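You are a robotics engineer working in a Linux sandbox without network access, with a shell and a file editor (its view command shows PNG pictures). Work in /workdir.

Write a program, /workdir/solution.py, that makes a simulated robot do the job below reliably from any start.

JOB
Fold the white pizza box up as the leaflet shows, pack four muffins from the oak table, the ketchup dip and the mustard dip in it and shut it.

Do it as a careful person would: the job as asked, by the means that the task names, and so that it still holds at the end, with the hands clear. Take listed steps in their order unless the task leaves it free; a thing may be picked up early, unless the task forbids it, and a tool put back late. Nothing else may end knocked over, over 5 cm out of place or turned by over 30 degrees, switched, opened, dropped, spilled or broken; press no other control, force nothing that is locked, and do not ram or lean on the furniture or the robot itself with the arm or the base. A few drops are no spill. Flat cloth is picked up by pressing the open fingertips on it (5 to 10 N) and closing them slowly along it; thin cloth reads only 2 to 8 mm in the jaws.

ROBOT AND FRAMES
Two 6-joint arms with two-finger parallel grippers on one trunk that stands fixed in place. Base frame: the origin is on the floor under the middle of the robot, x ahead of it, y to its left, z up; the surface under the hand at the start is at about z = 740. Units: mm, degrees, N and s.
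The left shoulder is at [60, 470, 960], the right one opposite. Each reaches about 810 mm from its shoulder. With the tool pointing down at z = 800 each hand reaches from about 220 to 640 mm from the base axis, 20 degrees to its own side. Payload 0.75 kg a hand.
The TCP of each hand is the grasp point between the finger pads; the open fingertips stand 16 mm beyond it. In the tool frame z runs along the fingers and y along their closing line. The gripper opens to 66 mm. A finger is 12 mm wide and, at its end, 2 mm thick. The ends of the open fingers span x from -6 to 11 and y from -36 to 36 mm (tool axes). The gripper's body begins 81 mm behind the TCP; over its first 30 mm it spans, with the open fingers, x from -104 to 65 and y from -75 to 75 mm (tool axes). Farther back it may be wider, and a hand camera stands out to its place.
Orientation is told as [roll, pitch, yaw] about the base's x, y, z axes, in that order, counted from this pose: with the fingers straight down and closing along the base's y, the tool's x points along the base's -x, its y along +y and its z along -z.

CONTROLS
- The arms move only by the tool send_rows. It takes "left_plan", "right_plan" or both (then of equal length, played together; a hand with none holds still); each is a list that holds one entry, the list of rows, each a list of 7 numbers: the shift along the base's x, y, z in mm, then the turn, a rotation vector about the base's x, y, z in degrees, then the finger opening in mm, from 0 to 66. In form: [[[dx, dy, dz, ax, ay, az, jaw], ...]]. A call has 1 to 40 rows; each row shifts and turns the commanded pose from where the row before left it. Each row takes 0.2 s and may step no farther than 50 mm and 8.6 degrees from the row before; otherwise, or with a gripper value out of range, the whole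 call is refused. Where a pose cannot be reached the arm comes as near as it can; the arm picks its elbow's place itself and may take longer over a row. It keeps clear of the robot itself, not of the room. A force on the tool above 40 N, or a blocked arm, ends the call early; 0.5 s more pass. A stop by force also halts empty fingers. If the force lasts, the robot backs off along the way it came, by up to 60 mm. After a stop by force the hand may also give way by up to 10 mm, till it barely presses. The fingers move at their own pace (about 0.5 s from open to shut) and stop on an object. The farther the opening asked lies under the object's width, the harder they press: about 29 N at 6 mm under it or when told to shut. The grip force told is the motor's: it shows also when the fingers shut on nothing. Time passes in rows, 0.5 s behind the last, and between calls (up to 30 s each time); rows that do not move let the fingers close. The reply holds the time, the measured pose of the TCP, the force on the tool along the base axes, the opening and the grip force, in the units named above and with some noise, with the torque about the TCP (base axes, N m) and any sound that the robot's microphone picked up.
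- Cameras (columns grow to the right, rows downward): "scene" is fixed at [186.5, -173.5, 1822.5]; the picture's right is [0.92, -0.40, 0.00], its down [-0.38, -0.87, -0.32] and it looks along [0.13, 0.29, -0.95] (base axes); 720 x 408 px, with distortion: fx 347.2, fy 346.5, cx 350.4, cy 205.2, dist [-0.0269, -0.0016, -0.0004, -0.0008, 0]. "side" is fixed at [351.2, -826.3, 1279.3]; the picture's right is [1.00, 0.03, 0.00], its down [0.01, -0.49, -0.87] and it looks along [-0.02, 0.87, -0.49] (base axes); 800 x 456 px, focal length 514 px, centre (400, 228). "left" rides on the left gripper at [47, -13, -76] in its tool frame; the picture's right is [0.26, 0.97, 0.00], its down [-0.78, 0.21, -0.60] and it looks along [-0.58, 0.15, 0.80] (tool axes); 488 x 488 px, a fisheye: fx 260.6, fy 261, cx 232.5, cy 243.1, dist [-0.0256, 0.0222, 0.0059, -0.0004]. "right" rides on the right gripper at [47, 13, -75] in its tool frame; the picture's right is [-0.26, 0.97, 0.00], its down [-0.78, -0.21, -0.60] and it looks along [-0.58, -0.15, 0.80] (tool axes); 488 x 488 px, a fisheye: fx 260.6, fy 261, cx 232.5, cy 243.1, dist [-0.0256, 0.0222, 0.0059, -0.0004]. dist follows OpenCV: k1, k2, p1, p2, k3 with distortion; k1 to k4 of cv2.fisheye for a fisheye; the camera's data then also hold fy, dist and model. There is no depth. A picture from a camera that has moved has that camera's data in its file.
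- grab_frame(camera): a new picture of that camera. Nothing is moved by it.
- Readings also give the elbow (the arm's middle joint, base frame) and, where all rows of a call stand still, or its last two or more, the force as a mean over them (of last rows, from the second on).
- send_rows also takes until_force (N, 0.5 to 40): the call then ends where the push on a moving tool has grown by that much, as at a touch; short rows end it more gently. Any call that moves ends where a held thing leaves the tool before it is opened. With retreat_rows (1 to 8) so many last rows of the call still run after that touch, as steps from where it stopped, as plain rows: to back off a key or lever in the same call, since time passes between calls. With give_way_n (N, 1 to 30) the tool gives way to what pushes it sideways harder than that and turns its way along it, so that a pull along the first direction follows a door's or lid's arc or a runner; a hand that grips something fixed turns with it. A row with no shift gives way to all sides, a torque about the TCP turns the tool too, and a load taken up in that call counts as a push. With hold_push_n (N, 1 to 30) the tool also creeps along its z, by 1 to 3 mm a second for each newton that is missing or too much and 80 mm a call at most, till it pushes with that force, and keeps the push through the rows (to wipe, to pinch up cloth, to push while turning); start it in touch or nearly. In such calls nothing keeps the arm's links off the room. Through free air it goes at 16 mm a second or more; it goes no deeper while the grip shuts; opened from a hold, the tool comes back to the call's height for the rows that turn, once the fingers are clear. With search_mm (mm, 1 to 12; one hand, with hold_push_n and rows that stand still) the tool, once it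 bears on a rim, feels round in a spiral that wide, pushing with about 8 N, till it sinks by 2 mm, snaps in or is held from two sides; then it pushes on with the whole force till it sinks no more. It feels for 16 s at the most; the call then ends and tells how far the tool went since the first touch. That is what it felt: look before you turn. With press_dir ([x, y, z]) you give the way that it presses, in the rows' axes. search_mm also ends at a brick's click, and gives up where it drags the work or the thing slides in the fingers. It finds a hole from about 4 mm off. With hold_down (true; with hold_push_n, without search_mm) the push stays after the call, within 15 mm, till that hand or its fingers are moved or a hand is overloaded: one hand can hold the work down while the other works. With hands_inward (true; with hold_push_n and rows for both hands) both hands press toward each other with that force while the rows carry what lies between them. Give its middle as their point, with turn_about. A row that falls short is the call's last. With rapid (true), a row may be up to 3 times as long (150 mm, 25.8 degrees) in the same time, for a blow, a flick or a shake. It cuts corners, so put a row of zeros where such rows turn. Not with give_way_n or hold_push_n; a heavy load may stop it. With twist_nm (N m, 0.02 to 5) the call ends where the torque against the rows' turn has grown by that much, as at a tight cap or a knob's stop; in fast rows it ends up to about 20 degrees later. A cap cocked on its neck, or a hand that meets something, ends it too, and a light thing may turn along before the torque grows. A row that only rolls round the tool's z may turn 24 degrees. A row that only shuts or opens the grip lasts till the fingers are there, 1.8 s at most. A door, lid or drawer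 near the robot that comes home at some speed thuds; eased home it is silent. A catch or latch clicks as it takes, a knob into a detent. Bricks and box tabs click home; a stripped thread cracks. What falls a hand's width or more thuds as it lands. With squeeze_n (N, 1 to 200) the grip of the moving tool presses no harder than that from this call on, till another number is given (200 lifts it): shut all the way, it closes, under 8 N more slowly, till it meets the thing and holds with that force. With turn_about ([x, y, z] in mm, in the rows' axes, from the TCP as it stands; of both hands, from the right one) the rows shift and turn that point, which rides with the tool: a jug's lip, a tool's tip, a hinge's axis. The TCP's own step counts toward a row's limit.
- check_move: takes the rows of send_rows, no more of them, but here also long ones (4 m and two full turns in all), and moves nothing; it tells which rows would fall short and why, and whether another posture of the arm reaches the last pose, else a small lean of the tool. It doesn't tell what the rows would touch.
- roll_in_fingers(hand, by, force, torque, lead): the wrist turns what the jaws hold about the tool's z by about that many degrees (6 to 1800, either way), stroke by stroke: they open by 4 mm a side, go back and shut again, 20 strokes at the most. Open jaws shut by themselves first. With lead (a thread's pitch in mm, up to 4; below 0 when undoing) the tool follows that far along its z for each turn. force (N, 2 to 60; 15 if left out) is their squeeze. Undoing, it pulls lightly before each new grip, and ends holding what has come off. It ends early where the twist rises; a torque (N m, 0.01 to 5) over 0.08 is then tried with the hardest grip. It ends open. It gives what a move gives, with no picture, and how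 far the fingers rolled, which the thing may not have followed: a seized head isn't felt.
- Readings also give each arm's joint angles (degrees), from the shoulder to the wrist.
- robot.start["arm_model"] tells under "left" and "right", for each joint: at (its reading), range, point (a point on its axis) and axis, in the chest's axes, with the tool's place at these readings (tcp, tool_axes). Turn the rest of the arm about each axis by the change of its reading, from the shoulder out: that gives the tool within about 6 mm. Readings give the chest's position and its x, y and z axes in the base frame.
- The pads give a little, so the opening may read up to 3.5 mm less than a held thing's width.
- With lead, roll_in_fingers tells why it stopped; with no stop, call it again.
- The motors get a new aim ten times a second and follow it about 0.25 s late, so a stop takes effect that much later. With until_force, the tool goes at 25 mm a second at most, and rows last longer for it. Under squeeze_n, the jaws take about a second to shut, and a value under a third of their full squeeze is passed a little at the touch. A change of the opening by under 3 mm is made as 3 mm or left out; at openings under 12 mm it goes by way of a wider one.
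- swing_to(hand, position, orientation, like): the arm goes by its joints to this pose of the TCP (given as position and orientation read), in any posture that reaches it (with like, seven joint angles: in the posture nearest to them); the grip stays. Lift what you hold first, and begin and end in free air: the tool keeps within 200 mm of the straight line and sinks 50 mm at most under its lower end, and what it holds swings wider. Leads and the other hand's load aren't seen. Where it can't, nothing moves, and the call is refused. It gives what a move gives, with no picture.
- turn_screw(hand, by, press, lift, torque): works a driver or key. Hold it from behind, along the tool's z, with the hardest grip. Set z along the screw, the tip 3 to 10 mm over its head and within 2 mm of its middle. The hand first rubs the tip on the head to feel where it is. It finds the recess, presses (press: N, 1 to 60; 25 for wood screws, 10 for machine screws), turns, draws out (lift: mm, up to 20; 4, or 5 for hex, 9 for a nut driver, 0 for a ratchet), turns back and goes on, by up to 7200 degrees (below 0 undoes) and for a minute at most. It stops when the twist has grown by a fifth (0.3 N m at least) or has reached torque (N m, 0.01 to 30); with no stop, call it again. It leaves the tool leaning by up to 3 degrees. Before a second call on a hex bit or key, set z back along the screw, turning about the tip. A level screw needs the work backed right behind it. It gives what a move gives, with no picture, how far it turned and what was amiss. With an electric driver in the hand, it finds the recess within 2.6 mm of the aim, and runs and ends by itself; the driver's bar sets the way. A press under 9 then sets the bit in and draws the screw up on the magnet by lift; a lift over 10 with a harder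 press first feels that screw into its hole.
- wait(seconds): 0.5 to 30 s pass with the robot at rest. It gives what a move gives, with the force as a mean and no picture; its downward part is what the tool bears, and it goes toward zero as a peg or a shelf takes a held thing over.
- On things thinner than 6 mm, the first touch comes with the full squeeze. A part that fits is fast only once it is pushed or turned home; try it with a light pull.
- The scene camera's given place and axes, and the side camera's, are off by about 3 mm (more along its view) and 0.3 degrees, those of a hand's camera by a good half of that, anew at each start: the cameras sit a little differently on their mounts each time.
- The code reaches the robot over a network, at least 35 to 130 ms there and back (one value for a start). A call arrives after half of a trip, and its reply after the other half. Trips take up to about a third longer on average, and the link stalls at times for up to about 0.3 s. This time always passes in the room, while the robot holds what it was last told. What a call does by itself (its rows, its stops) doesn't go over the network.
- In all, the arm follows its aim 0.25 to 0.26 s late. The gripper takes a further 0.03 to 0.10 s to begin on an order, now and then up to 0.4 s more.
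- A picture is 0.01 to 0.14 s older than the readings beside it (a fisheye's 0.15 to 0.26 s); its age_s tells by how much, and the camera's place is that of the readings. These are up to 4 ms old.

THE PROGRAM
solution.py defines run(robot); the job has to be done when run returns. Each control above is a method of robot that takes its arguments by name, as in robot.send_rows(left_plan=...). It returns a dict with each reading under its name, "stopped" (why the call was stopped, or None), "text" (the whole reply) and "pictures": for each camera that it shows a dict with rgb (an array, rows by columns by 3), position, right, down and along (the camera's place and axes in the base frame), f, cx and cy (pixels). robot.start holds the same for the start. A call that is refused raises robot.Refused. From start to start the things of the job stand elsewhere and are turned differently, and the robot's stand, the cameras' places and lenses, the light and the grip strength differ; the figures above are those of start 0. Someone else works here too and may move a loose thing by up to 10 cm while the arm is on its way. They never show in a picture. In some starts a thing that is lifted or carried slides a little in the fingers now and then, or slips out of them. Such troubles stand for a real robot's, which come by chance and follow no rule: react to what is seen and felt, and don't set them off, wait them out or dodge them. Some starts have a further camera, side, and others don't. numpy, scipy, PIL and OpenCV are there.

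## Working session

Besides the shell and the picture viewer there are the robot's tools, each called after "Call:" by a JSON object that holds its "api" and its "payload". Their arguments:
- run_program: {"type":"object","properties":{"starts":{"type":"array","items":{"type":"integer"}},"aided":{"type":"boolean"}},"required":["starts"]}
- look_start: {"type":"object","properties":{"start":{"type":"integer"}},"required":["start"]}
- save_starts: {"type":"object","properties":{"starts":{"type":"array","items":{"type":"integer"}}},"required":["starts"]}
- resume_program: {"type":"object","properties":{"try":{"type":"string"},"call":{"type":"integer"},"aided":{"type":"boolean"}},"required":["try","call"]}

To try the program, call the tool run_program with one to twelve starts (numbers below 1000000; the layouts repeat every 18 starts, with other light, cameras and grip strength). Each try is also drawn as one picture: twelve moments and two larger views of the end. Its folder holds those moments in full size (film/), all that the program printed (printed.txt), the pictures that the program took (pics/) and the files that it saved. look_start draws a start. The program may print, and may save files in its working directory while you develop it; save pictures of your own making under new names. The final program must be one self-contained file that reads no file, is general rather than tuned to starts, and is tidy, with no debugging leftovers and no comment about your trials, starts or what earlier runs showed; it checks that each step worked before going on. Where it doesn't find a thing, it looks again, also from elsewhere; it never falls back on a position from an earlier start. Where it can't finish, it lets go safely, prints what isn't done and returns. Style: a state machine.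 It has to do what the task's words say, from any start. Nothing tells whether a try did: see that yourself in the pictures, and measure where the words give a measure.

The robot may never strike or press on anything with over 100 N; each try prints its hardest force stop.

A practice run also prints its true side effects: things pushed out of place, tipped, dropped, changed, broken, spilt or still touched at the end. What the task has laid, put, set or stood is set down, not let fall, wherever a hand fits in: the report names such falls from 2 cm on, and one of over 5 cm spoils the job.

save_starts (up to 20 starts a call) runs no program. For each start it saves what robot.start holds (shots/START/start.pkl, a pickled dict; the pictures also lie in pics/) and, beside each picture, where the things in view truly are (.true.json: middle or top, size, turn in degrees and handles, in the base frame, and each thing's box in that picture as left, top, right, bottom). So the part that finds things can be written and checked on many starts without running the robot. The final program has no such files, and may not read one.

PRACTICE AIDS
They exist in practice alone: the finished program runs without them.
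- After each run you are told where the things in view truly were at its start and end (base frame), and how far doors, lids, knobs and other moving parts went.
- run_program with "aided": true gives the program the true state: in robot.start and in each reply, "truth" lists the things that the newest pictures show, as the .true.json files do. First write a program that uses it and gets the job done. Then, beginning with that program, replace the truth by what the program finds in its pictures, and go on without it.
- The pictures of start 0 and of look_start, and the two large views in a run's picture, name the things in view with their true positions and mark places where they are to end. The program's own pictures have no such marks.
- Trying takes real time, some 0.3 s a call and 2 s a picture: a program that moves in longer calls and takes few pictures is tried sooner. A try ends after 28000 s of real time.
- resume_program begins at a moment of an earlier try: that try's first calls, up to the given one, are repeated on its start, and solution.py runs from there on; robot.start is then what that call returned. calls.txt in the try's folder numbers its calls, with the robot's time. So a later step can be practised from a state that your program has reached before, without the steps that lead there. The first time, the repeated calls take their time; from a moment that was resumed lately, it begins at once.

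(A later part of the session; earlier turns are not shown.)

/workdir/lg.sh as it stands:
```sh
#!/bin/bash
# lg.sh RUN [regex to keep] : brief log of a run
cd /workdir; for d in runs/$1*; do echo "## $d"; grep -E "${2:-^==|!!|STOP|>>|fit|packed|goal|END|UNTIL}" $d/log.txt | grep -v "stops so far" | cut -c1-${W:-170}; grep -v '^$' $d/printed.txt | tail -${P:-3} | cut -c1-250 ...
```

```bash
cd /workdir && ./lg.sh 074 '!!|STOP' | head -60; wc -l src2/*.py
```

```text
## runs/074_start40
The box is folded, packed and shut.
## runs/074_start43
!! FAILED 347 the left hand cannot reach [586 328 793] 
 STOP 348 stopped in row 1 (left hand): the force on the tool changed by as much as was asked; the commanded pose now lies on the row's line, as far along as th
The box is folded, packed and shut.
## runs/074_start46
The box is folded, packed and shut.
## runs/074_start50
The box is folded, packed and shut.
## runs/074_start52
!! FAILED 39 the muffin is gone from its place 
The box is folded, packed and shut.
## runs/074_start53
The box is folded, packed and shut.
  296 src2/a_core.py
  212 src2/b_box.py
   68 src2/c_calib.py
  110 src2/d_items.py
  136 src2/e_rig.py
   98 src2/f_keys.py
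  652 src2/g_job.py
   97 src2/x_dev.py
 1669 total
```

```bash
cd /workdir && cat src2/g_job.py
```

```text
# ------------------------------------------------------------------ the job

class State(Enum):
    CALIBRATE = "find the blank"
    SURVEY = "find the muffins and the dips"
    CLEAR = "make room for the blank"
    ALIGN = "bring the blank within reach of both hands"
    FAR_SIDE = "fold up the far side"
    NEAR_SIDE = "fold up the near side"
    BACK_EARS = "fold in the back ears"
    FRONT_EARS = "fold in the front ears"
    FRONT = "fold up the front wall"
    ROLL = "roll the front wall over"
    TABS = "press the tabs into their slots"
    BACK = "fold up the back wall"
    WINGS = "fold in the lid's wings"
    FLAP = "fold in the lid's flap"
    PACK = "pack the muffins and the dips"
    SHUT = "shut the lid"
    RECOVER = "let go and find the box again"
    DONE = "done"


ORDER = list(State)
WORK = ORDER[ORDER.index(State.FAR_SIDE):ORDER.index(State.RECOVER)]
GOODS = Counter(muffin=4, ketchup=1, mustard=1)
SQUEEZE = {"muffin": 3, "ketchup": 7, "mustard": 7}
# Places in the box, the left hand's first and the right hand's last, with the most lean that each has room for.
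SLOTS = [((54, 34), 35), ((0, 34), 25), ((-54, -34), 5), ((-54, 34), 5), ((0, -34), 25), ((54, -34), 35)]
# Calibration views: place over the blank, then the hand's veer, lean and roll.
LOOKOUTS = [((0, 0, 110), 0, 10, 0), ((50, 30, 70), 30, 35, 40), ((-50, 0, 80), -25, 35, -40),
            ((-30, -30, 110), 10, 15, -85), ((20, 0, 80), -10, 40, 0), ((30, 20, 100), 0, 15, 85)]
TABLE_LOW, TABLE_HIGH = vec(170, -740), vec(820, 620)


class Job:
    """The state machine. Each state is a method that returns the next state, or raises Failed."""

    def __init__(self, robot):
        self.rig = Rig(robot)
        self.left, self.right = self.arms = self.rig.arms
        self.box = Box((400, 0, 0))
        self.stage = State.CALIBRATE
        self.table = self.goal = None
        self.items, self.packed = [], []
        self.failures = Counter()

    def run(self):
        state = State.CALIBRATE
        while state is not State.DONE:
            if state in WORK:
                self.stage = state
            try:
                state = getattr(self, state.name.lower())()
            except Failed as trouble:
                self.failures[state] += 1
                if self.failures[state] > (8 if state in (State.CLEAR, State.ALIGN, State.PACK) else 4):
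                    return self.give_up(state, trouble)
                state = State.RECOVER
        print("The box is folded, packed and shut.")

    def give_up(self, state, trouble):
        self.let_go()
        undone = WORK[WORK.index(self.stage):] if self.stage in WORK else WORK
        print(f"Could not {state.value}: {trouble}. Not done: {', '.join(step.value for step in undone)}.")

    def reached(self, step):
        return self.stage in WORK[WORK.index(step):]

    # -- moving in the box's frame

    def world(self, key):
        return Key(self.box.place(key.p), self.box.axes @ key.R, key.jaw, self.box.axes @ key.push)

    def here(self, arm):
        p, R = arm.pose(arm.aim)
        return Key(self.box.local(p), self.box.axes.T @ R, arm.jaw)

    def go(self, arm, keys, speed, **options):
        self.go_both({arm: keys}, speed, **options)

    def go_both(self, paths, speed, **options):
        self.rig.move({arm: [self.world(key) for key in keys] for arm, keys in paths.items()}, speed, **options)

    def approach(self, arm, key, clear=90):
        """Bring an empty hand to a pose in free air, by way of a safe height."""
        here = self.here(arm)
        self.go(arm, [here, here.at(max(here.p[2], clear)), key.at(max(key.p[2], clear)), key], 150)
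        self.rig.swing(arm, self.world(key))

    def hold(self, arm, key, force=22):
        """From above, press the box down."""
        self.go(arm, [key.moved(6 * UP)], 150)
        self.go(arm, [key, key.pushing(-force * UP)], 20)

    def rise(self, arm, height=100):
        here = self.here(arm)
        self.go(arm, [here, here.at(max(here.p[2], height))], 120)

    def park(self):
        """Take both hands out of the scene camera's way."""
        for arm in self.arms:
            self.rig.swing(arm, Key(vec(300, -540 * arm.sign, 980), DOWN, arm.jaw))

    def let_go(self):
        """Set down what a hand carries, open the jaws and draw both hands back."""
        for arm in self.arms:
            with suppress(Failed):
                if arm.jaw == 0 and arm.width > 30:
                    self.go(arm, [self.here(arm).at(10)], 40, until_force=12)
            with suppress(Failed):
                here = self.here(arm)
                here = here.opened(min(arm.width + 20, 66))
                self.go(arm, [here, here, here], 50, squeeze_n=200)
                self.go(arm, [here.backed(90)], 80)
                self.rise(arm, 150)

    # -- looking

    def locate(self, *free, scan=()):
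        """Bring the box's pose, and the angles named in `free`, up to date. With `scan`, try these for the first."""
        self.rig.wait(0.5)
        views = [self.rig.look(arm) for arm in self.arms if not arm.push.any()] + [self.rig.look()]
        box = self.box.fit(views)
        if len(scan):
            box = box.scan(views, free[0], scan)
        box = box.fit(views, free, (8, 4, 2))
        borne_out = box.fits(views, 0.55) or any(box.fits([view], 0.75) for view in views)
        check(borne_out, "the box is not as it should be")
        self.box = box

    def find_box(self, turns, shapes=({},)):
        """With the hands out of the way, search the table for the box: turned by these angles, in any of these shapes."""
        self.park()
        view = self.rig.look()
        boxes = [Box(self.box.pose, {**self.box.angles, **shape}).search(view, turns) for shape in shapes]
        box = max(boxes, key=lambda box: box.score([view]))
        check(box.fits([view], 0.4), "the box is not to be seen")
        self.box = box
        return view

    def off_goal(self, tolerance):
        return (np.abs(self.box.pose - self.goal) > tolerance).any()

    # -- getting ready

    def calibrate(self):
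        """Find the flat blank, and learn from pictures of it where the hands and the cameras truly are."""
        scene = self.find_box(np.arange(-180, 180, 3.0))
        self.box.pose[2] = (self.box.pose[2] + 180) % 360 - 180
        views = []
        for arm in self.arms:
            for (x, y, z), veer, lean, roll in LOOKOUTS:
                p = self.box.place((x, (60 if arm is self.left else -110) - y * arm.sign, z))
                heading = arm.heading(p)
                axes = [frame(leaning(heading + veer * arm.sign, lean + more), rz(heading) @ Y) @ rz(roll * arm.sign)
                        for more in (0, 10, 20, 30)]
                axes = [R for R in axes if arm.reaches(p, R)]
                if axes:
                    self.rig.move({arm: [Key(p, axes[0], 66)] * 3}, 150)
                    views.append(self.rig.look(arm))
            self.rig.move({arm: [Key(vec(300, -540 * arm.sign, 980), DOWN, 66)]}, 200)
        moved = self.box.search(self.rig.look(), np.arange(-45, 45, 3.0)).pose - self.box.pose
        check(np.abs(moved).max() < 3, "the blank has been moved")
        check(all(sum(view.arm is arm for view in views) > 3 for arm in self.arms), "the blank is out of reach")
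        self.box = calibrate(self.arms, views, self.box)
        shares = [np.divide(*np.add(self.box.match([view], 1.5), 1)) for view in views]
        check(np.sort(shares)[1] > 0.7, "the hands' pictures of the blank do not agree")
        fit_camera(scene, self.box, (15, 9, 6), 0.3, 4)
        self.rig.scene_pose = scene.R, scene.p
        return State.SURVEY

    def survey(self):
        """List the items on the table, and choose the place to work at."""
        self.park()
        scene = self.rig.look()
        self.items = []
        self.add_items(scene)
        for x, y in ((380, 250), (520, 330), (250, 400), (380, 450), (380, 80)):
            for arm in {self.left if kind == "muffin" else self.right for kind in self.missing()}:
                p = vec(x, -y * arm.sign, 990)
                self.rig.swing(arm, Key(p, frame(leaning(arm.heading(p), 5), rz(arm.heading(p)) @ Y), arm.jaw))
                self.add_items(self.rig.look(arm))
        check(not self.missing(), f"not found: {', '.join(self.missing().elements())}")
        self.table = Table(scene, self.box, self.items)
        if self.goal is None:
            self.goal = self.work_place()
        return self.stage if self.reached(State.FRONT) and not self.off_goal((35, 25, 10)) else State.CLEAR

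    def missing(self):
        return GOODS - Counter(item.kind for item in self.items + self.packed)

    def add_items(self, view):
        """Add what this picture shows of the missing items, those nearest to the box first."""
        found = find_items(view, TABLE_LOW, TABLE_HIGH)
        for item in sorted(found, key=lambda item: np.hypot(*(item.point - self.box.pose[:2]))):
            in_box, listed = self.box.local(vec(*item.point, 0))[:2], self.items
            if self.stage is State.PACK and np.abs(in_box).max() < 85:
                item, listed = Item(item.kind, in_box), self.packed
            if self.missing()[item.kind] and apart(item.point, listed) > 35:
                listed.append(item)

    def work_place(self):
        """A pose for the blank with free table round it, at which the hand has room beside the robot's stand."""
        def awkwardness(box):
            beyond = self.table.room(box.place(EDGE_POINT[EDGE_POINT[:, 0] > 100])[:, :2]).min()
            before = self.table.room(box.place((-153, 0, 0))[:2])
            return abs(box.pose[0] - 400) + 4 * max(0, 20 - beyond) + 2 * max(0, 12 - before)

        key = Side(-1, 0, 20).landing(9, -3)
        for box in sorted((Box((x, 10, 0)) for x in range(388, 420, 3)), key=awkwardness):
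            if self.rig.allows(self.right, Key(box.place(key.p), key.R, key.jaw)):
                return box.pose
        raise Failed("there is no place to work at")

    def way(self, shares):
        """The box's poses at these shares of its way to the place of work, turning about the blank's middle."""
        start, end = (Box(pose).place((0, -84, 0))[:2] for pose in (self.box.pose, self.goal))
        for t in shares:
            heading = self.box.pose[2] + t * (self.goal[2] - self.box.pose[2])
            yield vec(*(start + t * (end - start) + rz(heading)[:2, :2] @ (0, 84)), heading)

    def leeway(self, points):
        """By how much items at these points stay clear of the blank's way and of the hands at work on it."""
        gaps = []
        for pose, margin in [(pose, 32) for pose in self.way(np.linspace(0, 1, 8))] + [(self.goal, 55)]:
            hull = cv2.convexHull(np.concatenate(Box(pose).corners())[:, :2].astype(np.float32))
            gaps.append([-cv2.pointPolygonTest(hull, tuple(map(float, p)), True) - margin for p in points])
        return np.min(gaps, 0)

    def clear(self):
        """Set aside the items that are in the blank's way."""
        while crowding := [item for item in self.items if self.leeway([item.point])[0] < 0]:
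            arm = self.hand_for(crowding[0])
            self.set_aside(arm, *self.pick(arm, crowding[0]))
            self.rise(arm, 120)
        return State.ALIGN

    def align(self):
        """Slide the box to the place of work."""
        for overshoot in (1.08, 1.25, 1.5, 1.7, 1.7, 1.7, 1.7):
            if self.reached(State.BACK):
                self.grip_wall()
                self.slide_to(self.goal)
                self.leave_wall()
                return self.stage
            keys = {arm: resting(arm, np.clip(315 - self.box.place((0, y, 0))[0], 0, 55), y, lean)
                    for arm, y, lean in ((self.left, 35, 18), (self.right, -200, 8))}
            for arm, key in keys.items():
                self.approach(arm, key.at(90))
            self.locate()
            if not self.off_goal((4, 6, 2)):
                return self.stage if self.stage in WORK else State.FAR_SIDE
            self.go_both({arm: [key.moved(6 * UP)] for arm, key in keys.items()}, 100)
            way, paths = [Box(pose) for pose in self.way(np.linspace(0, overshoot, 6))], {}
            for arm, key in keys.items():
                start = way[0].place(key.p)
                along = unit(way[-1].place(key.p) - start + 1e-6)
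                press = (17 - 6 * along @ rz(arm.heading(start)) @ X) * -UP    # a hand that reaches out digs in
                paths[arm] = [Key(box.place(key.p), box.axes @ key.R, key.jaw, press + 7 * along) for box in way]
            self.go_both({arm: [key, key.pushing(-12 * UP)] for arm, key in keys.items()}, 20)
            self.rig.move(paths, 40)
            self.box = Box(way[-1].pose, self.box.angles)
            self.go_both({arm: [key, key.at(90)] for arm, key in keys.items()}, 60)
            self.box.pose = self.goal.copy()
        raise Failed("the blank does not follow the hands")

    def recover(self):
        self.let_go()
        if self.stage is State.TABS:
            self.stage = State.ROLL
        if not self.rig.scene_pose:
            return State.CALIBRATE
        shapes = [{}]
        if self.reached(State.BACK):
            shapes += [dict(back=back, lid=0) for back in range(0, 50, 7)]
        if self.reached(State.SHUT):
            shapes += [dict(back=back, lid=lid) for back in (30, 45, 60, 75, 88) for lid in range(17, 93, 15)]
        self.find_box(np.arange(-45, 45, 3.0), shapes)
        return State.SURVEY

    # -- folding

    def far_side(self):
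        self.fold_side(1, self.left, Side(1, 55, 27), Side(1, 75, 30), resting(self.right, -55, 35))
        return State.NEAR_SIDE

    def near_side(self):
        self.fold_side(-1, self.right, Side(-1, 0, 20), Side(-1, -70, 15), resting(self.left, 35, 10))
        return State.BACK_EARS

    def fold_side(self, s, arm, lift, sweep, rest):
        """Start a side wall by the friction of a pad on its edge, then fold it far over so that it stays upright."""
        name, holder, again = ("side", s), self.other(arm), self.failures[self.stage]
        self.approach(arm, lift.landing(4, 90))
        self.approach(holder, rest.at(95))
        self.locate(name, scan=np.arange(0, 100, 4) if again else ())
        self.hold(holder, rest)

        def against_holder(keys, speed):
            pushes = [rest.pushing(-0.4 * key.push * (1, 1, 0) - 23 * UP) for key in keys]
            self.go_both({arm: keys, holder: pushes}, speed)

        if self.box.angles[name] < 8:
            self.go(arm, [lift.landing(4, 4)], 150)
            self.go(arm, [lift.landing(4, -3), lift.landing(4, -3, 0, -4)], 15)
            against_holder([lift.landing(0, -3, 3, -4), lift.landing(0, -3, 17, -5)], 15)
            against_holder([lift.lifting(a, 17) for a in (1, 2, 4, 6, 8, 10, 12, 15, 18, 21, 25, 30, 35)], 30)
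            check(arm.grip > 3, "the side slipped off the finger")
            against_holder([lift.landing(-10, 25, 3), lift.landing(7, 21)], 40)
< truncated lines 313-384 >
...lipped off the finger")
        self.go(arm, [front_pad(y, z, tilt, 66, force) for y, z, tilt, force in (
            (205, 38, 20, 4), (195, 40, 35, 2), (180, 40, 40, 1), (160, 40, 40, 1),
            (140, 42, 35, 1), (120, 45, 25, 2), (105, 45, 12, 3), (98, 45, 5, 3))], 40)
        self.go(arm, [front_pad(130, 45, 25, 66), front_pad(180, 55, 30, 66), inner_pad(200, 85, 30, 55)], 80)
        self.box.angles["front"] = 42
        return State.ROLL

    def roll(self):
        """Push the wall's upper part over the ears and down inside, and pinch it against the wall."""
        arm, creased = self.left, self.box.angles["rim"] > 0
        self.pin(inner_pad(200, 100, 30, 55))
        self.locate("front", *("rim", "inner") * creased, scan=np.arange(0, 64, 2))
        check(self.box.angles["front"] > 30, "the front wall has not risen")
        if creased:
            self.go(arm, [front_pad(y, z, tilt, 66, force) for y, z, tilt, force in (
                (200, 36, 50, 0), (150, 36, 50, 0), (130, 42, 45, 1), (110, 44, 38, 1), (99, 44, 30, 2))], 50)
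        else:
            self.go(arm, [inner_pad(200, 72, 28, 55)], 80)
            self.go(arm, [inner_pad(y, z, 28, 55, force) for y, z, force in ((160, 80, 1), (125, 92, 1), (99, 98, 2))], 50)
            self.go(arm, [inner_pad(94 - 42 * sind(a) + 3 * cosd(a), 58 + 42 * cosd(a) + 2 * sind(a), 28, 55,
                                    3 * cosd(a), -5 * sind(a)) for a in (15, 30, 45, 60, 72)], 40)
        self.box.angles.update(rim=34, inner=62)
        self.go(arm, [inner_pad(y, z, tilt, jaw, 0, -force) for y, z, tilt, jaw, force in (
            (60, 66, 28, 46, 5), (60, 58, 25, 44, 5), (60, 48, 20, 42, 5),
            (61, 36, 12, 39, 5), (61, 20, 3, 38, 3), (61, 3, 0, 38, 1))], 15)
        self.go(arm, [inner_pad(y, 3, 0, jaw) for y, jaw in ((70, 28), (80, 16), (88.5, 6), (93, 0), (93, 0))], 10)
        check(6.5 < arm.width < 11, "the front wall is not doubled")
        self.go(arm, [on_wall(4, 24)] * 2, 10)
        return State.TABS

    def tabs(self):
        """Drag the inner wall down till its tabs stand in the slots, then press it home from above."""
        arm, clicks = self.left, self.rig.clicks
        self.go(arm, [on_wall(14, 24)], 30)
        self.rig.swing(arm, self.world(on_wall(14, 24)))
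        self.go(arm, [on_wall(14)] * 6, 10, squeeze_n=17)
        check(6.5 < arm.width < 12, "the front wall is not doubled")
        for z, force in ((14, 8), (12, 14), (10, 14), (8, 14), (6, 14), (6, 0)):
            self.go(arm, [on_wall(z).pushing(-force * UP)], 10)
        self.go(arm, [on_wall(6, 24)] * 2, 10, squeeze_n=200)
        top = Key(vec(0, 91, 58), tool(-UP, X, Y), 60)
        self.approach(arm, top.at(95))
        self.hold(arm, top, 18)
        self.rise(arm)
        check(self.rig.clicks >= clicks + 2, "the tabs have not clicked home")
        self.rise(self.right)
        self.box.angles.update({"front": 90, "rim": 90, "inner": 90, ("side", 1): 89, ("side", -1): 89})
        return State.BACK

    def grip_wall(self, *free, scan=()):
        """Take the box by its front wall with the left hand, if that does not hold it yet."""
        if not self.left.push.any():
            self.approach(self.left, on_wall(90, 34))
            self.locate(*free, scan=scan)
            self.go(self.left, [on_wall(25, 34)], 100)
            self.go(self.left, [on_wall(25)] * 5 + [on_wall(25).pushing(-6 * UP)], 50)
        check(6.5 < self.left.width < 11, "the left hand has no hold of the front wall")

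    def slide_to(self, pose):
        self.box = Box(pose, self.box.angles)
        self.go(self.left, [on_wall(25), on_wall(25), on_wall(25).pushing(-6 * UP)], 50)

    def leave_wall(self):
        self.go(self.left, [on_wall(25), on_wall(25, 30), on_wall(25, 30), on_wall(90, 30)], 100)

    def back(self):
        """Tip the box to get under the lid, then push the back wall upright and hold it there."""
        arm = self.right
        self.approach(arm, prodding(-420, 90, 68), 110)
        self.grip_wall("back", scan=np.arange(0, 50, 1.5) if self.failures[self.stage] else ())
        if self.box.angles["back"] < 24:
            self.go(self.left, [on_wall(25, 0, tilt) for tilt in range(0, 21, 2)], 30)
            self.go(arm, [prodding(-335, 95, 68)], 60)
            self.go(self.left, [on_wall(25, 0, tilt) for tilt in range(18, -1, -2)] + [on_wall(25).pushing(-6 * UP)], 30)
            self.go(arm, [under_lid(a, r) for a, r in ((30, 260), (40, 260), (50, 260), (60, 256))], 80)
            self.go(arm, [prodding(-195, 205, 68), prodding(-170, 160, 66), prodding(-150, 115, 62)], 60)
            self.go(arm, [prodding(-128, 75, 58, (1, 0)), prodding(-112, 52, 55, (2, 0)), prodding(-99, 45, 50, (6, 0))], 40)
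            self.rig.wait(20)
            self.go(arm, [prodding(*key) for key in (
                (-99, 45, 50), (-120, 42, 60), (-150, 45, 66), (-230, 70, 68), (-330, 110, 68), (-420, 130, 60))], 60)
        self.approach(arm, prodding(-420, 230, 50, jaw=60))
        self.box.angles.update(back=35, lid=-1)
        self.locate("back", scan=np.arange(0, 60, 1.5))
        check(self.box.angles["back"] > 24, "the back wall has not taken a fold")
        return State.WINGS

    def wings(self):
        for s in (1, -1):
            def grip(angle):
                angles = {**self.box.angles, ("wing", s): angle}
                return pinching(("wing", s), angles, (125.8 * s, -299.4), vec(-s * sind(25), cosd(25), 0), s * X)

            if self.box.angles["wing", s] < 80:
                self.approach(self.right, prodding(-420, 230, 50, jaw=60), 200)
                self.grip_wall("back")
                self.slide_to((385, 20, -6 * s))
                self.locate("back")
                self.bend(self.right, ("wing", s), grip, 150, 88, 20, 200)
                self.box.angles["flap"] = -13
        return State.FLAP

    def flap(self):
        def grip(angle):
            back = np.interp(angle, (0, 90), (rest, 15))
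            return pinching("flap", {**self.box.angles, "back": back, "flap": angle}, (0, -362.8), Y, -X)

        self.approach(self.right, prodding(-420, 230, 50, jaw=60), 200)
        self.grip_wall("back")
        self.slide_to((380, 20, 3))
        self.locate("back")
        rest = self.box.angles["back"]
        self.bend(self.right, "flap", grip, 125, 73, 8, 200)
        self.box.angles["back"] = 20
        self.leave_wall()
        return State.PACK

    # -- packing

    def hand_for(self, item):
        return self.left if item.point[1] > self.goal[1] else self.right

    def gripping(self, point, ground, heading, lean):
        """The key with open jaws about an item at this point; all but the result is in the base frame."""
        R = frame(leaning(heading, lean), rz(heading) @ Y)
        return Key(self.box.local(vec(*point, ground + 19) + 10 * R[:, 2]), self.box.axes.T @ R, 66)

    def grasp(self, arm, item):
        """The heading and the lean for taking an item: as upright as the reach allows, clear of its neighbours."""
        options = []
        for lean in range(0, 55, 5):
            for veer in (0, 30, -30, 60, -60, 90, -90):
                heading = arm.heading(item.point) + veer
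                key = self.world(self.gripping(item.point, TABLE, heading, lean))
                if arm.reaches(key.p + self.headroom(arm) * UP, key.R):
                    fingers = item.point + np.outer((40, -40), key.R[:2, 1])
                    room = apart(fingers, [other for other in self.items if other is not item]).min()
                    options.append((abs(lean - 5) + abs(veer) / 30 + 2 * max(0, 42 - room), heading, lean, key))
        for _, heading, lean, key in sorted(options, key=lambda option: option[0]):
            if self.rig.allows(arm, key):
                return heading, lean
        raise Failed(f"the {item.kind} is out of reach")

    def headroom(self, arm):
        """The height at which a hand passes over the box on its side."""
        return 80 if arm is self.left else max(80, np.concatenate(self.box.corners())[:, 2].max() - FLOOR + 35)

    def pick(self, arm, item):
        """Find an item again from right above and take it. Returns it and the hand's lean."""
        clear = self.headroom(arm)
        for _ in range(4):
            heading, lean = self.grasp(arm, item)
            self.approach(arm, self.gripping(item.point, TABLE, heading, lean).moved(45 * UP), clear)
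            self.rig.wait(0.5)
            self.items = [other for other in self.items if other is not item]
            seen = [new for new in find_items(self.rig.look(arm), item.point - 120, item.point + 120)
                    if new.kind == item.kind and apart(new.point, self.items) > 30]
            check(seen, f"the {item.kind} is gone from its place")
            was, item = item, min(seen, key=lambda new: np.hypot(*(new.point - item.point)))
            self.items.append(item)
            if np.hypot(*(item.point - was.point)) < 10:
                break
            clear = 50
        key = self.gripping(item.point, TABLE, heading, lean)
        self.go(arm, [key.moved(40 * UP), key], 60)
        self.go(arm, [key.opened(0)] * 4, 60, squeeze_n=SQUEEZE[item.kind])
        check(30 < arm.width < 54, f"the fingers missed the {item.kind}")
        self.items.pop()
        return item, lean

    def put(self, arm, item, way, key, ground):
        """Carry an item along these keys, set it down and see that it stands there. Returns where."""
        self.go(arm, [k.opened(0) for k in (*way, key.at(45))], 120, carrying=True)
        self.go(arm, [key.opened(0)] * 2, 40, carrying=True)
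        self.go(arm, [key.opened(57)] * 3, 40, squeeze_n=200)
        self.go(arm, [key.opened(57).at(70), key.at(80), key.at(80)], 80)
        self.rig.wait(0.5)
        aim = self.world(key).p[:2]
        seen = [new for new in find_items(self.rig.look(arm), aim - 20, aim + 20, ground)
                if new.kind == item.kind and np.hypot(*(new.point - aim)) < 20]
        check(seen, f"the {item.kind} is not where it was set down")
        return seen[0].point

    def set_aside(self, arm, item, lean):
        """Set the item in this hand on the nearest free spot of the table that is handy for packing."""
        spots = np.mgrid[270:620:10, -640:560:10].reshape(2, -1).T.astype(float)
        reach = np.hypot(*(spots - arm.shoulder[:2]).T)
        spots = spots[(reach > 260) & (reach < 540) & (self.table.room(spots) > 45)]
        check(len(spots), "there is no room on the table")
        crowding = 20 * np.maximum(0, 85 - apart(spots, self.items)) + 50 * np.maximum(0, 15 - self.leeway(spots))
        spot = spots[(apart(spots, [item]) + crowding).argmin()]
        key = self.gripping(spot, TABLE, arm.heading(spot), lean)
        self.items.append(Item(item.kind, self.put(arm, item, [self.here(arm).at(50), key.at(50)], key, TABLE)))

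    def pack(self):
        """Pack the items one by one, those that need the most reach first."""
        while self.items:
            item = max(self.items, key=lambda item: (self.hand_for(item) is self.right,
                                                     np.hypot(*(item.point - self.hand_for(item).shoulder[:2]))))
            arm = self.hand_for(item)
            self.approach(self.other(arm), self.aside(self.other(arm)), self.headroom(self.other(arm)))
            self.locate("back", scan=np.arange(8, 40, 2))
            slot, most = max(SLOTS[::-arm.sign], key=lambda slot: min(apart(vec(*slot[0]), self.packed), 45))
            item, lean = self.pick(arm, item)
            if lean > most:
                self.set_aside(arm, item, lean)
                continue
            key = self.gripping(self.box.place((*slot, 0))[:2], FLOOR, self.box.pose[2], lean)
            high = self.headroom(arm)
            over = [key.at(high).moved(-200 * Y), key.at(110).moved(-50 * Y)] if arm is self.right else []
            point = self.put(arm, item, [self.here(arm).at(high), *over, key.at(80)], key, FLOOR)
            self.packed.append(Item(item.kind, self.box.local(vec(*point, 0))[:2]))
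            self.go(arm, [key.at(80), *over[::-1]], 120)
        return State.SHUT

    def aside(self, arm):
        """Where a hand waits, looking at the box, while the other one packs."""
        return resting(arm, 0, 240, 0).at(130) if arm is self.left else prodding(-420, 230, 50, jaw=60)

    # -- shutting

    def shut(self):
        """Raise the lid and bring it down with the right hand while the left one tucks the flap in."""
        left, right = self.arms
        self.approach(right, self.aside(right), self.headroom(right))
        self.approach(left, pegging(150, 110))
        self.locate("back", "lid")
        self.hold(left, pegging(90, 63), 15)
        self.go(right, [prodding(-380, 100, 68)], 120)
        self.go(right, [under_lid(a, r) for a, r in (
            (26, 215), (35, 215), (45, 215), (55, 212), (65, 205), (75, 180), (85, 140))], 80)
        self.go(right, [cupping(90, 0, 0, 65), cupping(85, 0, 50, 58), cupping(63, 2)], 50)
        self.go(right, [cupping(rise, 3) for rise in (55, 45, 35, 29, 25)], 30)
        self.go(left, [pegging(90, 63), pegging(90, 70), pegging(170, 80)], 80)
        self.box.angles.update(back=90, lid=60)
        self.tuck_flap()
        self.go_both({left: [pegging(77, 92, (-3, 0)), pegging(81, 76, (-3, 0)), pegging(84, 66, (-2, 0))],
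                      right: [cupping(rise, 4) for rise in (16, 10, 5)]}, 20)
        self.go(left, [pegging(110, 75), pegging(110, 110), pegging(72, 110)], 60)
        self.go_both({left: [pegging(72, 80), pegging(74, 63, (0, -3)), pegging(74, 63, (0, -8))],
                      right: [cupping(3, 3), cupping(0, 2), cupping(0, 2)]}, 20)
        self.rig.wait(10)
        self.go(right, [cupping(0), cupping(0).moved(vec(0, -60, 60))], 60)
        self.go(left, [pegging(74, 63), pegging(100, 130), pegging(230, 110)], 60)
        self.box.angles.update(back=88, lid=92, flap=87)
        self.locate("lid", scan=np.arange(40, 96, 1.5))
        check(self.box.angles["back"] + self.box.angles["lid"] > 176, "the lid does not stay shut")
        self.park()
        return State.DONE

    def tuck_flap(self):
        """Bend the flap in under the half-shut lid, anew if the lid sinks meanwhile."""
        def lid_rise():
            self.locate("lid", scan=np.arange(44, 82, 1.5))
            return 90 - self.box.angles["lid"]

        rise = lid_rise()
        for _ in range(3):
            check(rise > 14, "the lid has come down before its flap")
            self.go(self.left, [on_flap(rise, 55).moved(30 * Y), on_flap(rise, 55)], 80)
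            self.go(self.left, [on_flap(rise, angle, 2) for angle in (73, 86, 98, 110)] + [on_flap(rise, 112)], 30)
            was, rise = rise, lid_rise()
            if rise > was - 5:
                return
        raise Failed("the flap does not bend in")


def run(robot):
    Job(robot).run()
```

```bash
cd /workdir && sed -n 310,387p src2/g_job.py; cat src2/e_rig.py; cat mk2.sh
```

```text
            against_holder([lift.lifting(a, 17) for a in (1, 2, 4, 6, 8, 10, 12, 15, 18, 21, 25, 30, 35)], 30)
            check(arm.grip > 3, "the side slipped off the finger")
            against_holder([lift.landing(-10, 25, 3), lift.landing(7, 21)], 40)
        start, end = max(10, self.box.angles[name] - 15), 146.5 - 1.5 * s
        self.go(arm, [sweep.sweeping(start, 0).moved(8 * sweep.out)], 60)
        self.go(arm, [sweep.sweeping(a, 3) for a in (start, *steps(start, end, 5))] + [sweep.sweeping(end, 8 + again)], 50)
        self.rig.wait(20)
        self.go(arm, [sweep.sweeping(a, 0) for a in range(145, 90, -10)]
                + [sweep.pad(22, 50, 10, 50), sweep.pad(30, 90, 10, 50)], 80)
        self.rise(holder)
        self.box.angles.update({name: 87, ("ear", s, 1): -12, ("ear", s, -1): -12})
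        self.locate(name, ("ear", s, 1), ("ear", s, -1), scan=np.arange(0, 104, 4))
        check(self.box.angles[name] > 83.5, "the side does not stay upright")

    def back_ears(self):
        self.fold_ears(-1, self.right, resting(self.left, 0, 130), vec(0.1, 0.2, 0))
        return State.FRONT_EARS

    def front_ears(self):
        self.fold_ears(1, self.left, resting(self.right, 0, -175, jaw=60), vec(0.1, 0, 0))
        return State.FRONT

    def fold_ears(self, t, arm, rest, lean):
        holder = self.other(arm)
        self.approach(holder, rest.at(100))
        self.approach(arm, resting(arm, 0, 150 * t, 10).at(120))
        self.locate()
        self.hold(holder, rest)
        for s in (-1, 1):
            def grip(angle):
                angles = {("side", s): 90 + 2 * (angle > 120), ("ear", s, t): angle}
                return pinching(("ear", s, t), angles, (128 * s, 136.3 * t), -s * X, s * t * Y, lean * (s > 0))

            if self.box.angles["ear", s, t] < 80:
                self.bend(arm, ("ear", s, t), grip, 149, 89, 20)
        self.rise(holder)

    def bend(self, arm, name, grip, most, rest, seconds, clear=90):
        """Pinch a panel, fold it past its place and hold it there till the crease has set."""
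        start = self.box.angles[name]
        self.approach(arm, grip(start).opened(60).backed(65), clear)
        self.go(arm, [grip(start).opened(60)], 120)
        self.go(arm, [grip(start).opened(jaw) for jaw in (20, 6, 0, 0, 0)], 50)
        check(0.8 < arm.width < 4.5, "the fingers missed the card")
        self.go(arm, [grip(a) for a in (*steps(start, most, 10), most)], 80)
        self.rig.wait(seconds)
        check(0.8 < arm.width < 4.5, "the card slipped out of the fingers")
        self.go(arm, [grip(a) for a in steps(most, rest, 10)]
                + [grip(rest).opened(15), grip(rest).opened(30), grip(rest).opened(30).backed(65)], 80)
        self.box.angles[name] = rest

    def other(self, arm):
        return self.right if arm is self.left else self.left

    def pin(self, ready, *free, scan=()):
        """Bring the left hand to the pose `ready`, and pin the box's bottom with the right one, if it does not yet."""
        self.approach(self.left, ready)
        if not self.right.push.any():
            key = Key(vec(0, -65, 2), tool(leaning(90, 35), Y, -X), 0)
            self.approach(self.right, key.at(100))
            self.locate(*free, scan=scan)
            self.hold(self.right, key)

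    def front(self):
        """Start the front wall by friction on its free edge, then get behind it and push it upright."""
        arm, depth = self.left, 119.3
        self.pin(front_pad(223, 100, 5, 60), "front", scan=np.arange(0, 64, 2) if self.failures[self.stage] else ())
        if self.box.angles["front"] > 35:
            return State.ROLL
        self.go(arm, [front_pad(223, 4, 5, 60)], 100)
        self.go(arm, [front_pad(223, -3, 5, 60), front_pad(223, -3, 5, 60, 0, -4)], 15)
        self.go(arm, [front_pad(216, -3, 5, 60, 3, -4), front_pad(216, -3, 5, 60, 10, -5)], 15)
        self.go(arm, [front_pad(96.6 + depth * cosd(a), depth * sind(a) - 3, 5, 60, 10, min(2 * a - 3, 1) - 10 * sind(a))
                      for a in (0.5, 1, 2, 3, 5, 7, 9, 12, 15, 18)], 30)
        check(arm.grip > 1.5, "the front wall slipped off the finger")
        self.go(arm, [front_pad(y, z, tilt, 66, force) for y, z, tilt, force in (
            (205, 38, 20, 4), (195, 40, 35, 2), (180, 40, 40, 1), (160, 40, 40, 1),
            (140, 42, 35, 1), (120, 45, 25, 2), (105, 45, 12, 3), (98, 45, 5, 3))], 40)


# ------------------------------------------------------------------- motion

class Key(NamedTuple):
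    """A pose of the fingertips, the jaws' opening there and the force that the fingertips exert."""
    p: np.ndarray
    R: np.ndarray
    jaw: float
    push: np.ndarray = np.zeros(3)

    def moved(self, shift):
        return self._replace(p=self.p + shift)

    def at(self, z):
        return self._replace(p=vec(*self.p[:2], z))

    def backed(self, way):
        return self.moved(-way * self.R[:, 2])

    def opened(self, jaw):
        return self._replace(jaw=jaw)

    def pushing(self, force):
        return self._replace(push=force + np.zeros(3))


def frame(pointing, closing):
    """The tool's axes with the fingers along `pointing` and the jaws' line near `closing`."""
    z = unit(pointing)
    x = unit(np.cross(closing, z))
    return np.stack([x, np.cross(z, x), z], 1)


def tool(pointing, closing, camera):
    """The same, with the hand's camera on the side toward `camera`."""
    R = frame(pointing, closing)
    return R if R[:, 0] @ camera > 0 else R @ rz(180)


def leaning(heading, tilt):
    """The direction `tilt` degrees off straight down, toward `heading`."""
    return vec(sind(tilt) * cosd(heading), sind(tilt) * sind(heading), -cosd(tilt))


def steps(start, end, most):
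    """Even steps that lead from `start` to `end`."""
    return np.linspace(start, end, int(abs(end - start) / most - 1e-6) + 2)[1:]


class Rig:
    """Both arms and the cameras, behind the robot's calls."""

    def __init__(self, robot):
        self.robot = robot
        self.arms = [Arm(name, robot.start) for name in HANDS]
        self.scene_pose = None
        self.clicks = 0

    def note(self, reply):
        for arm in self.arms:
            arm.read(reply)
        self.clicks += sum(line.count("click") for line in re.findall("heard.*", reply["text"]))
        short = re.search(".*out of reach.*", reply["text"])
        return reply["stopped"] or short and short.group()

    def look(self, arm=None):
        name = arm.name if arm else "scene"
        view = View(self.robot.grab_frame(camera=name)["pictures"][name], arm)
        if not arm and self.scene_pose:
            view.R, view.p = self.scene_pose
        return view

    def wait(self, seconds):
        self.note(self.robot.wait(seconds=seconds))

    def allows(self, arm, key):
        """Whether a hand gets to a pose with room to the robot's own body, both as it truly is and as it is read."""
        if not arm.reaches(key.p, key.R):
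            return False
        poses = [(p - vec(6, 0, 6), R) for p, R in (key[:2], arm.links(arm.joints(key.p, key.R))[2:])]
        rows = [[*shift_between(a, b).tolist(), 66] for a, b in zip([arm.cmd, *poses], poses)]
        return "body" not in self.robot.check_move(**{arm.name + "_plan": [rows]})["text"]

    def swing(self, arm, key):
        """Go to a pose given outright, so that the command is known exactly from here on."""
        aim = arm.joints(key.p, key.R)
        check(aim is not None, f"the {arm.name} hand cannot reach {key.p.round()}")
        arm.restart(aim)
        p, R = arm.cmd
        try:
            why = self.note(self.robot.swing_to(
                hand=arm.name, position=(p - R @ TIP).tolist(), like=np.insert(aim, 2, 0).tolist(),
                orientation=Rotation.from_matrix(R @ DOWN).as_euler("xyz", degrees=True).tolist()))
        except self.robot.Refused as refusal:
            why = str(refusal)
        if why:
            arm.restart(arm.q)
            raise Failed(why)

    def move(self, paths, speed, **options):
        """Take the fingertips in straight lines through keys, {arm: [key, ...]}, at so many mm a second."""
        aims = {arm: [] for arm in paths}
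        last = {arm: (arm.aim, arm.jaw, arm.push) for arm in paths}
        for keys in zip(*paths.values()):
            goals, count = {}, 1
            for arm, key in zip(paths, keys):
                q, (q0, _, push) = arm.joints(key.p, key.R), last[arm]
                check(q is not None, f"the {arm.name} hand cannot reach {key.p.round()}")
                goals[arm] = (q, key.jaw, key.push)
                count = max(count, np.linalg.norm(key.p - arm.pose(q0)[0]) / (0.2 * speed),
                            np.abs(q - q0).max() / min(7.0, 2 + 0.04 * speed), np.linalg.norm(key.push - push) / 4)
            for arm in paths:
                (qa, ja, fa), (qb, jb, fb) = last[arm], goals[arm]
                aims[arm] += [(arm.between(qa, qb, t), ja + t * (jb - ja), fa + t * (fb - fa))
                              for t in np.linspace(0, 1, int(np.ceil(count)) + 1)[1:]]
            last = goals
        self.play(aims, **options)

    def play(self, aims, carrying=False, **options):
        """Send joint aims, {arm: [(joints, jaw, push), ...]}, as rows."""
        rows, origins = {arm: [] for arm in aims}, []
        for index, step in enumerate(zip(*aims.values())):
            shifts = [arm.row(*aim) for arm, aim in zip(aims, step)]
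            parts = int(max(max(np.linalg.norm(s[:3]) / 48, np.linalg.norm(s[3:6]) / 8.3) for s in shifts)) + 1
            origins += [index] * parts
            for arm, s in zip(aims, shifts):
                rows[arm] += [[*(s[:6] / parts).tolist(), float(np.clip(s[6], 0, 66))]] * parts
        for done in range(0, len(origins), 40):
            plans = {arm.name + "_plan": [r[done:done + 40]] for arm, r in rows.items()}
            if why := self.note(self.robot.send_rows(**plans, **options)):
                for arm in aims:
                    arm.restart(arm.q)
                check("left the tool" in why and not carrying, why)
                last = origins[done + int(re.search(r"row (\d+)", why).group(1)) - 1]
                return self.play({arm: way[min(last + 1, len(way) - 1):] for arm, way in aims.items()}, **options)
#!/bin/bash
# mk2.sh ['python settings'] [st_N.pkl] : dev build;  mk2.sh final : the finished program
cd /workdir
if [ "$1" = final ]; then cat src2/[a-w]_*.py > solution.py; else
cat src2/[a-x]_*.py > solution.py; echo "$1" >> solution.py
[ -n "$2" ] && echo "RESUME = '$(base64 -w0 $2)'" >> solution.py; fi
python3 -m py_compile solution.py
```

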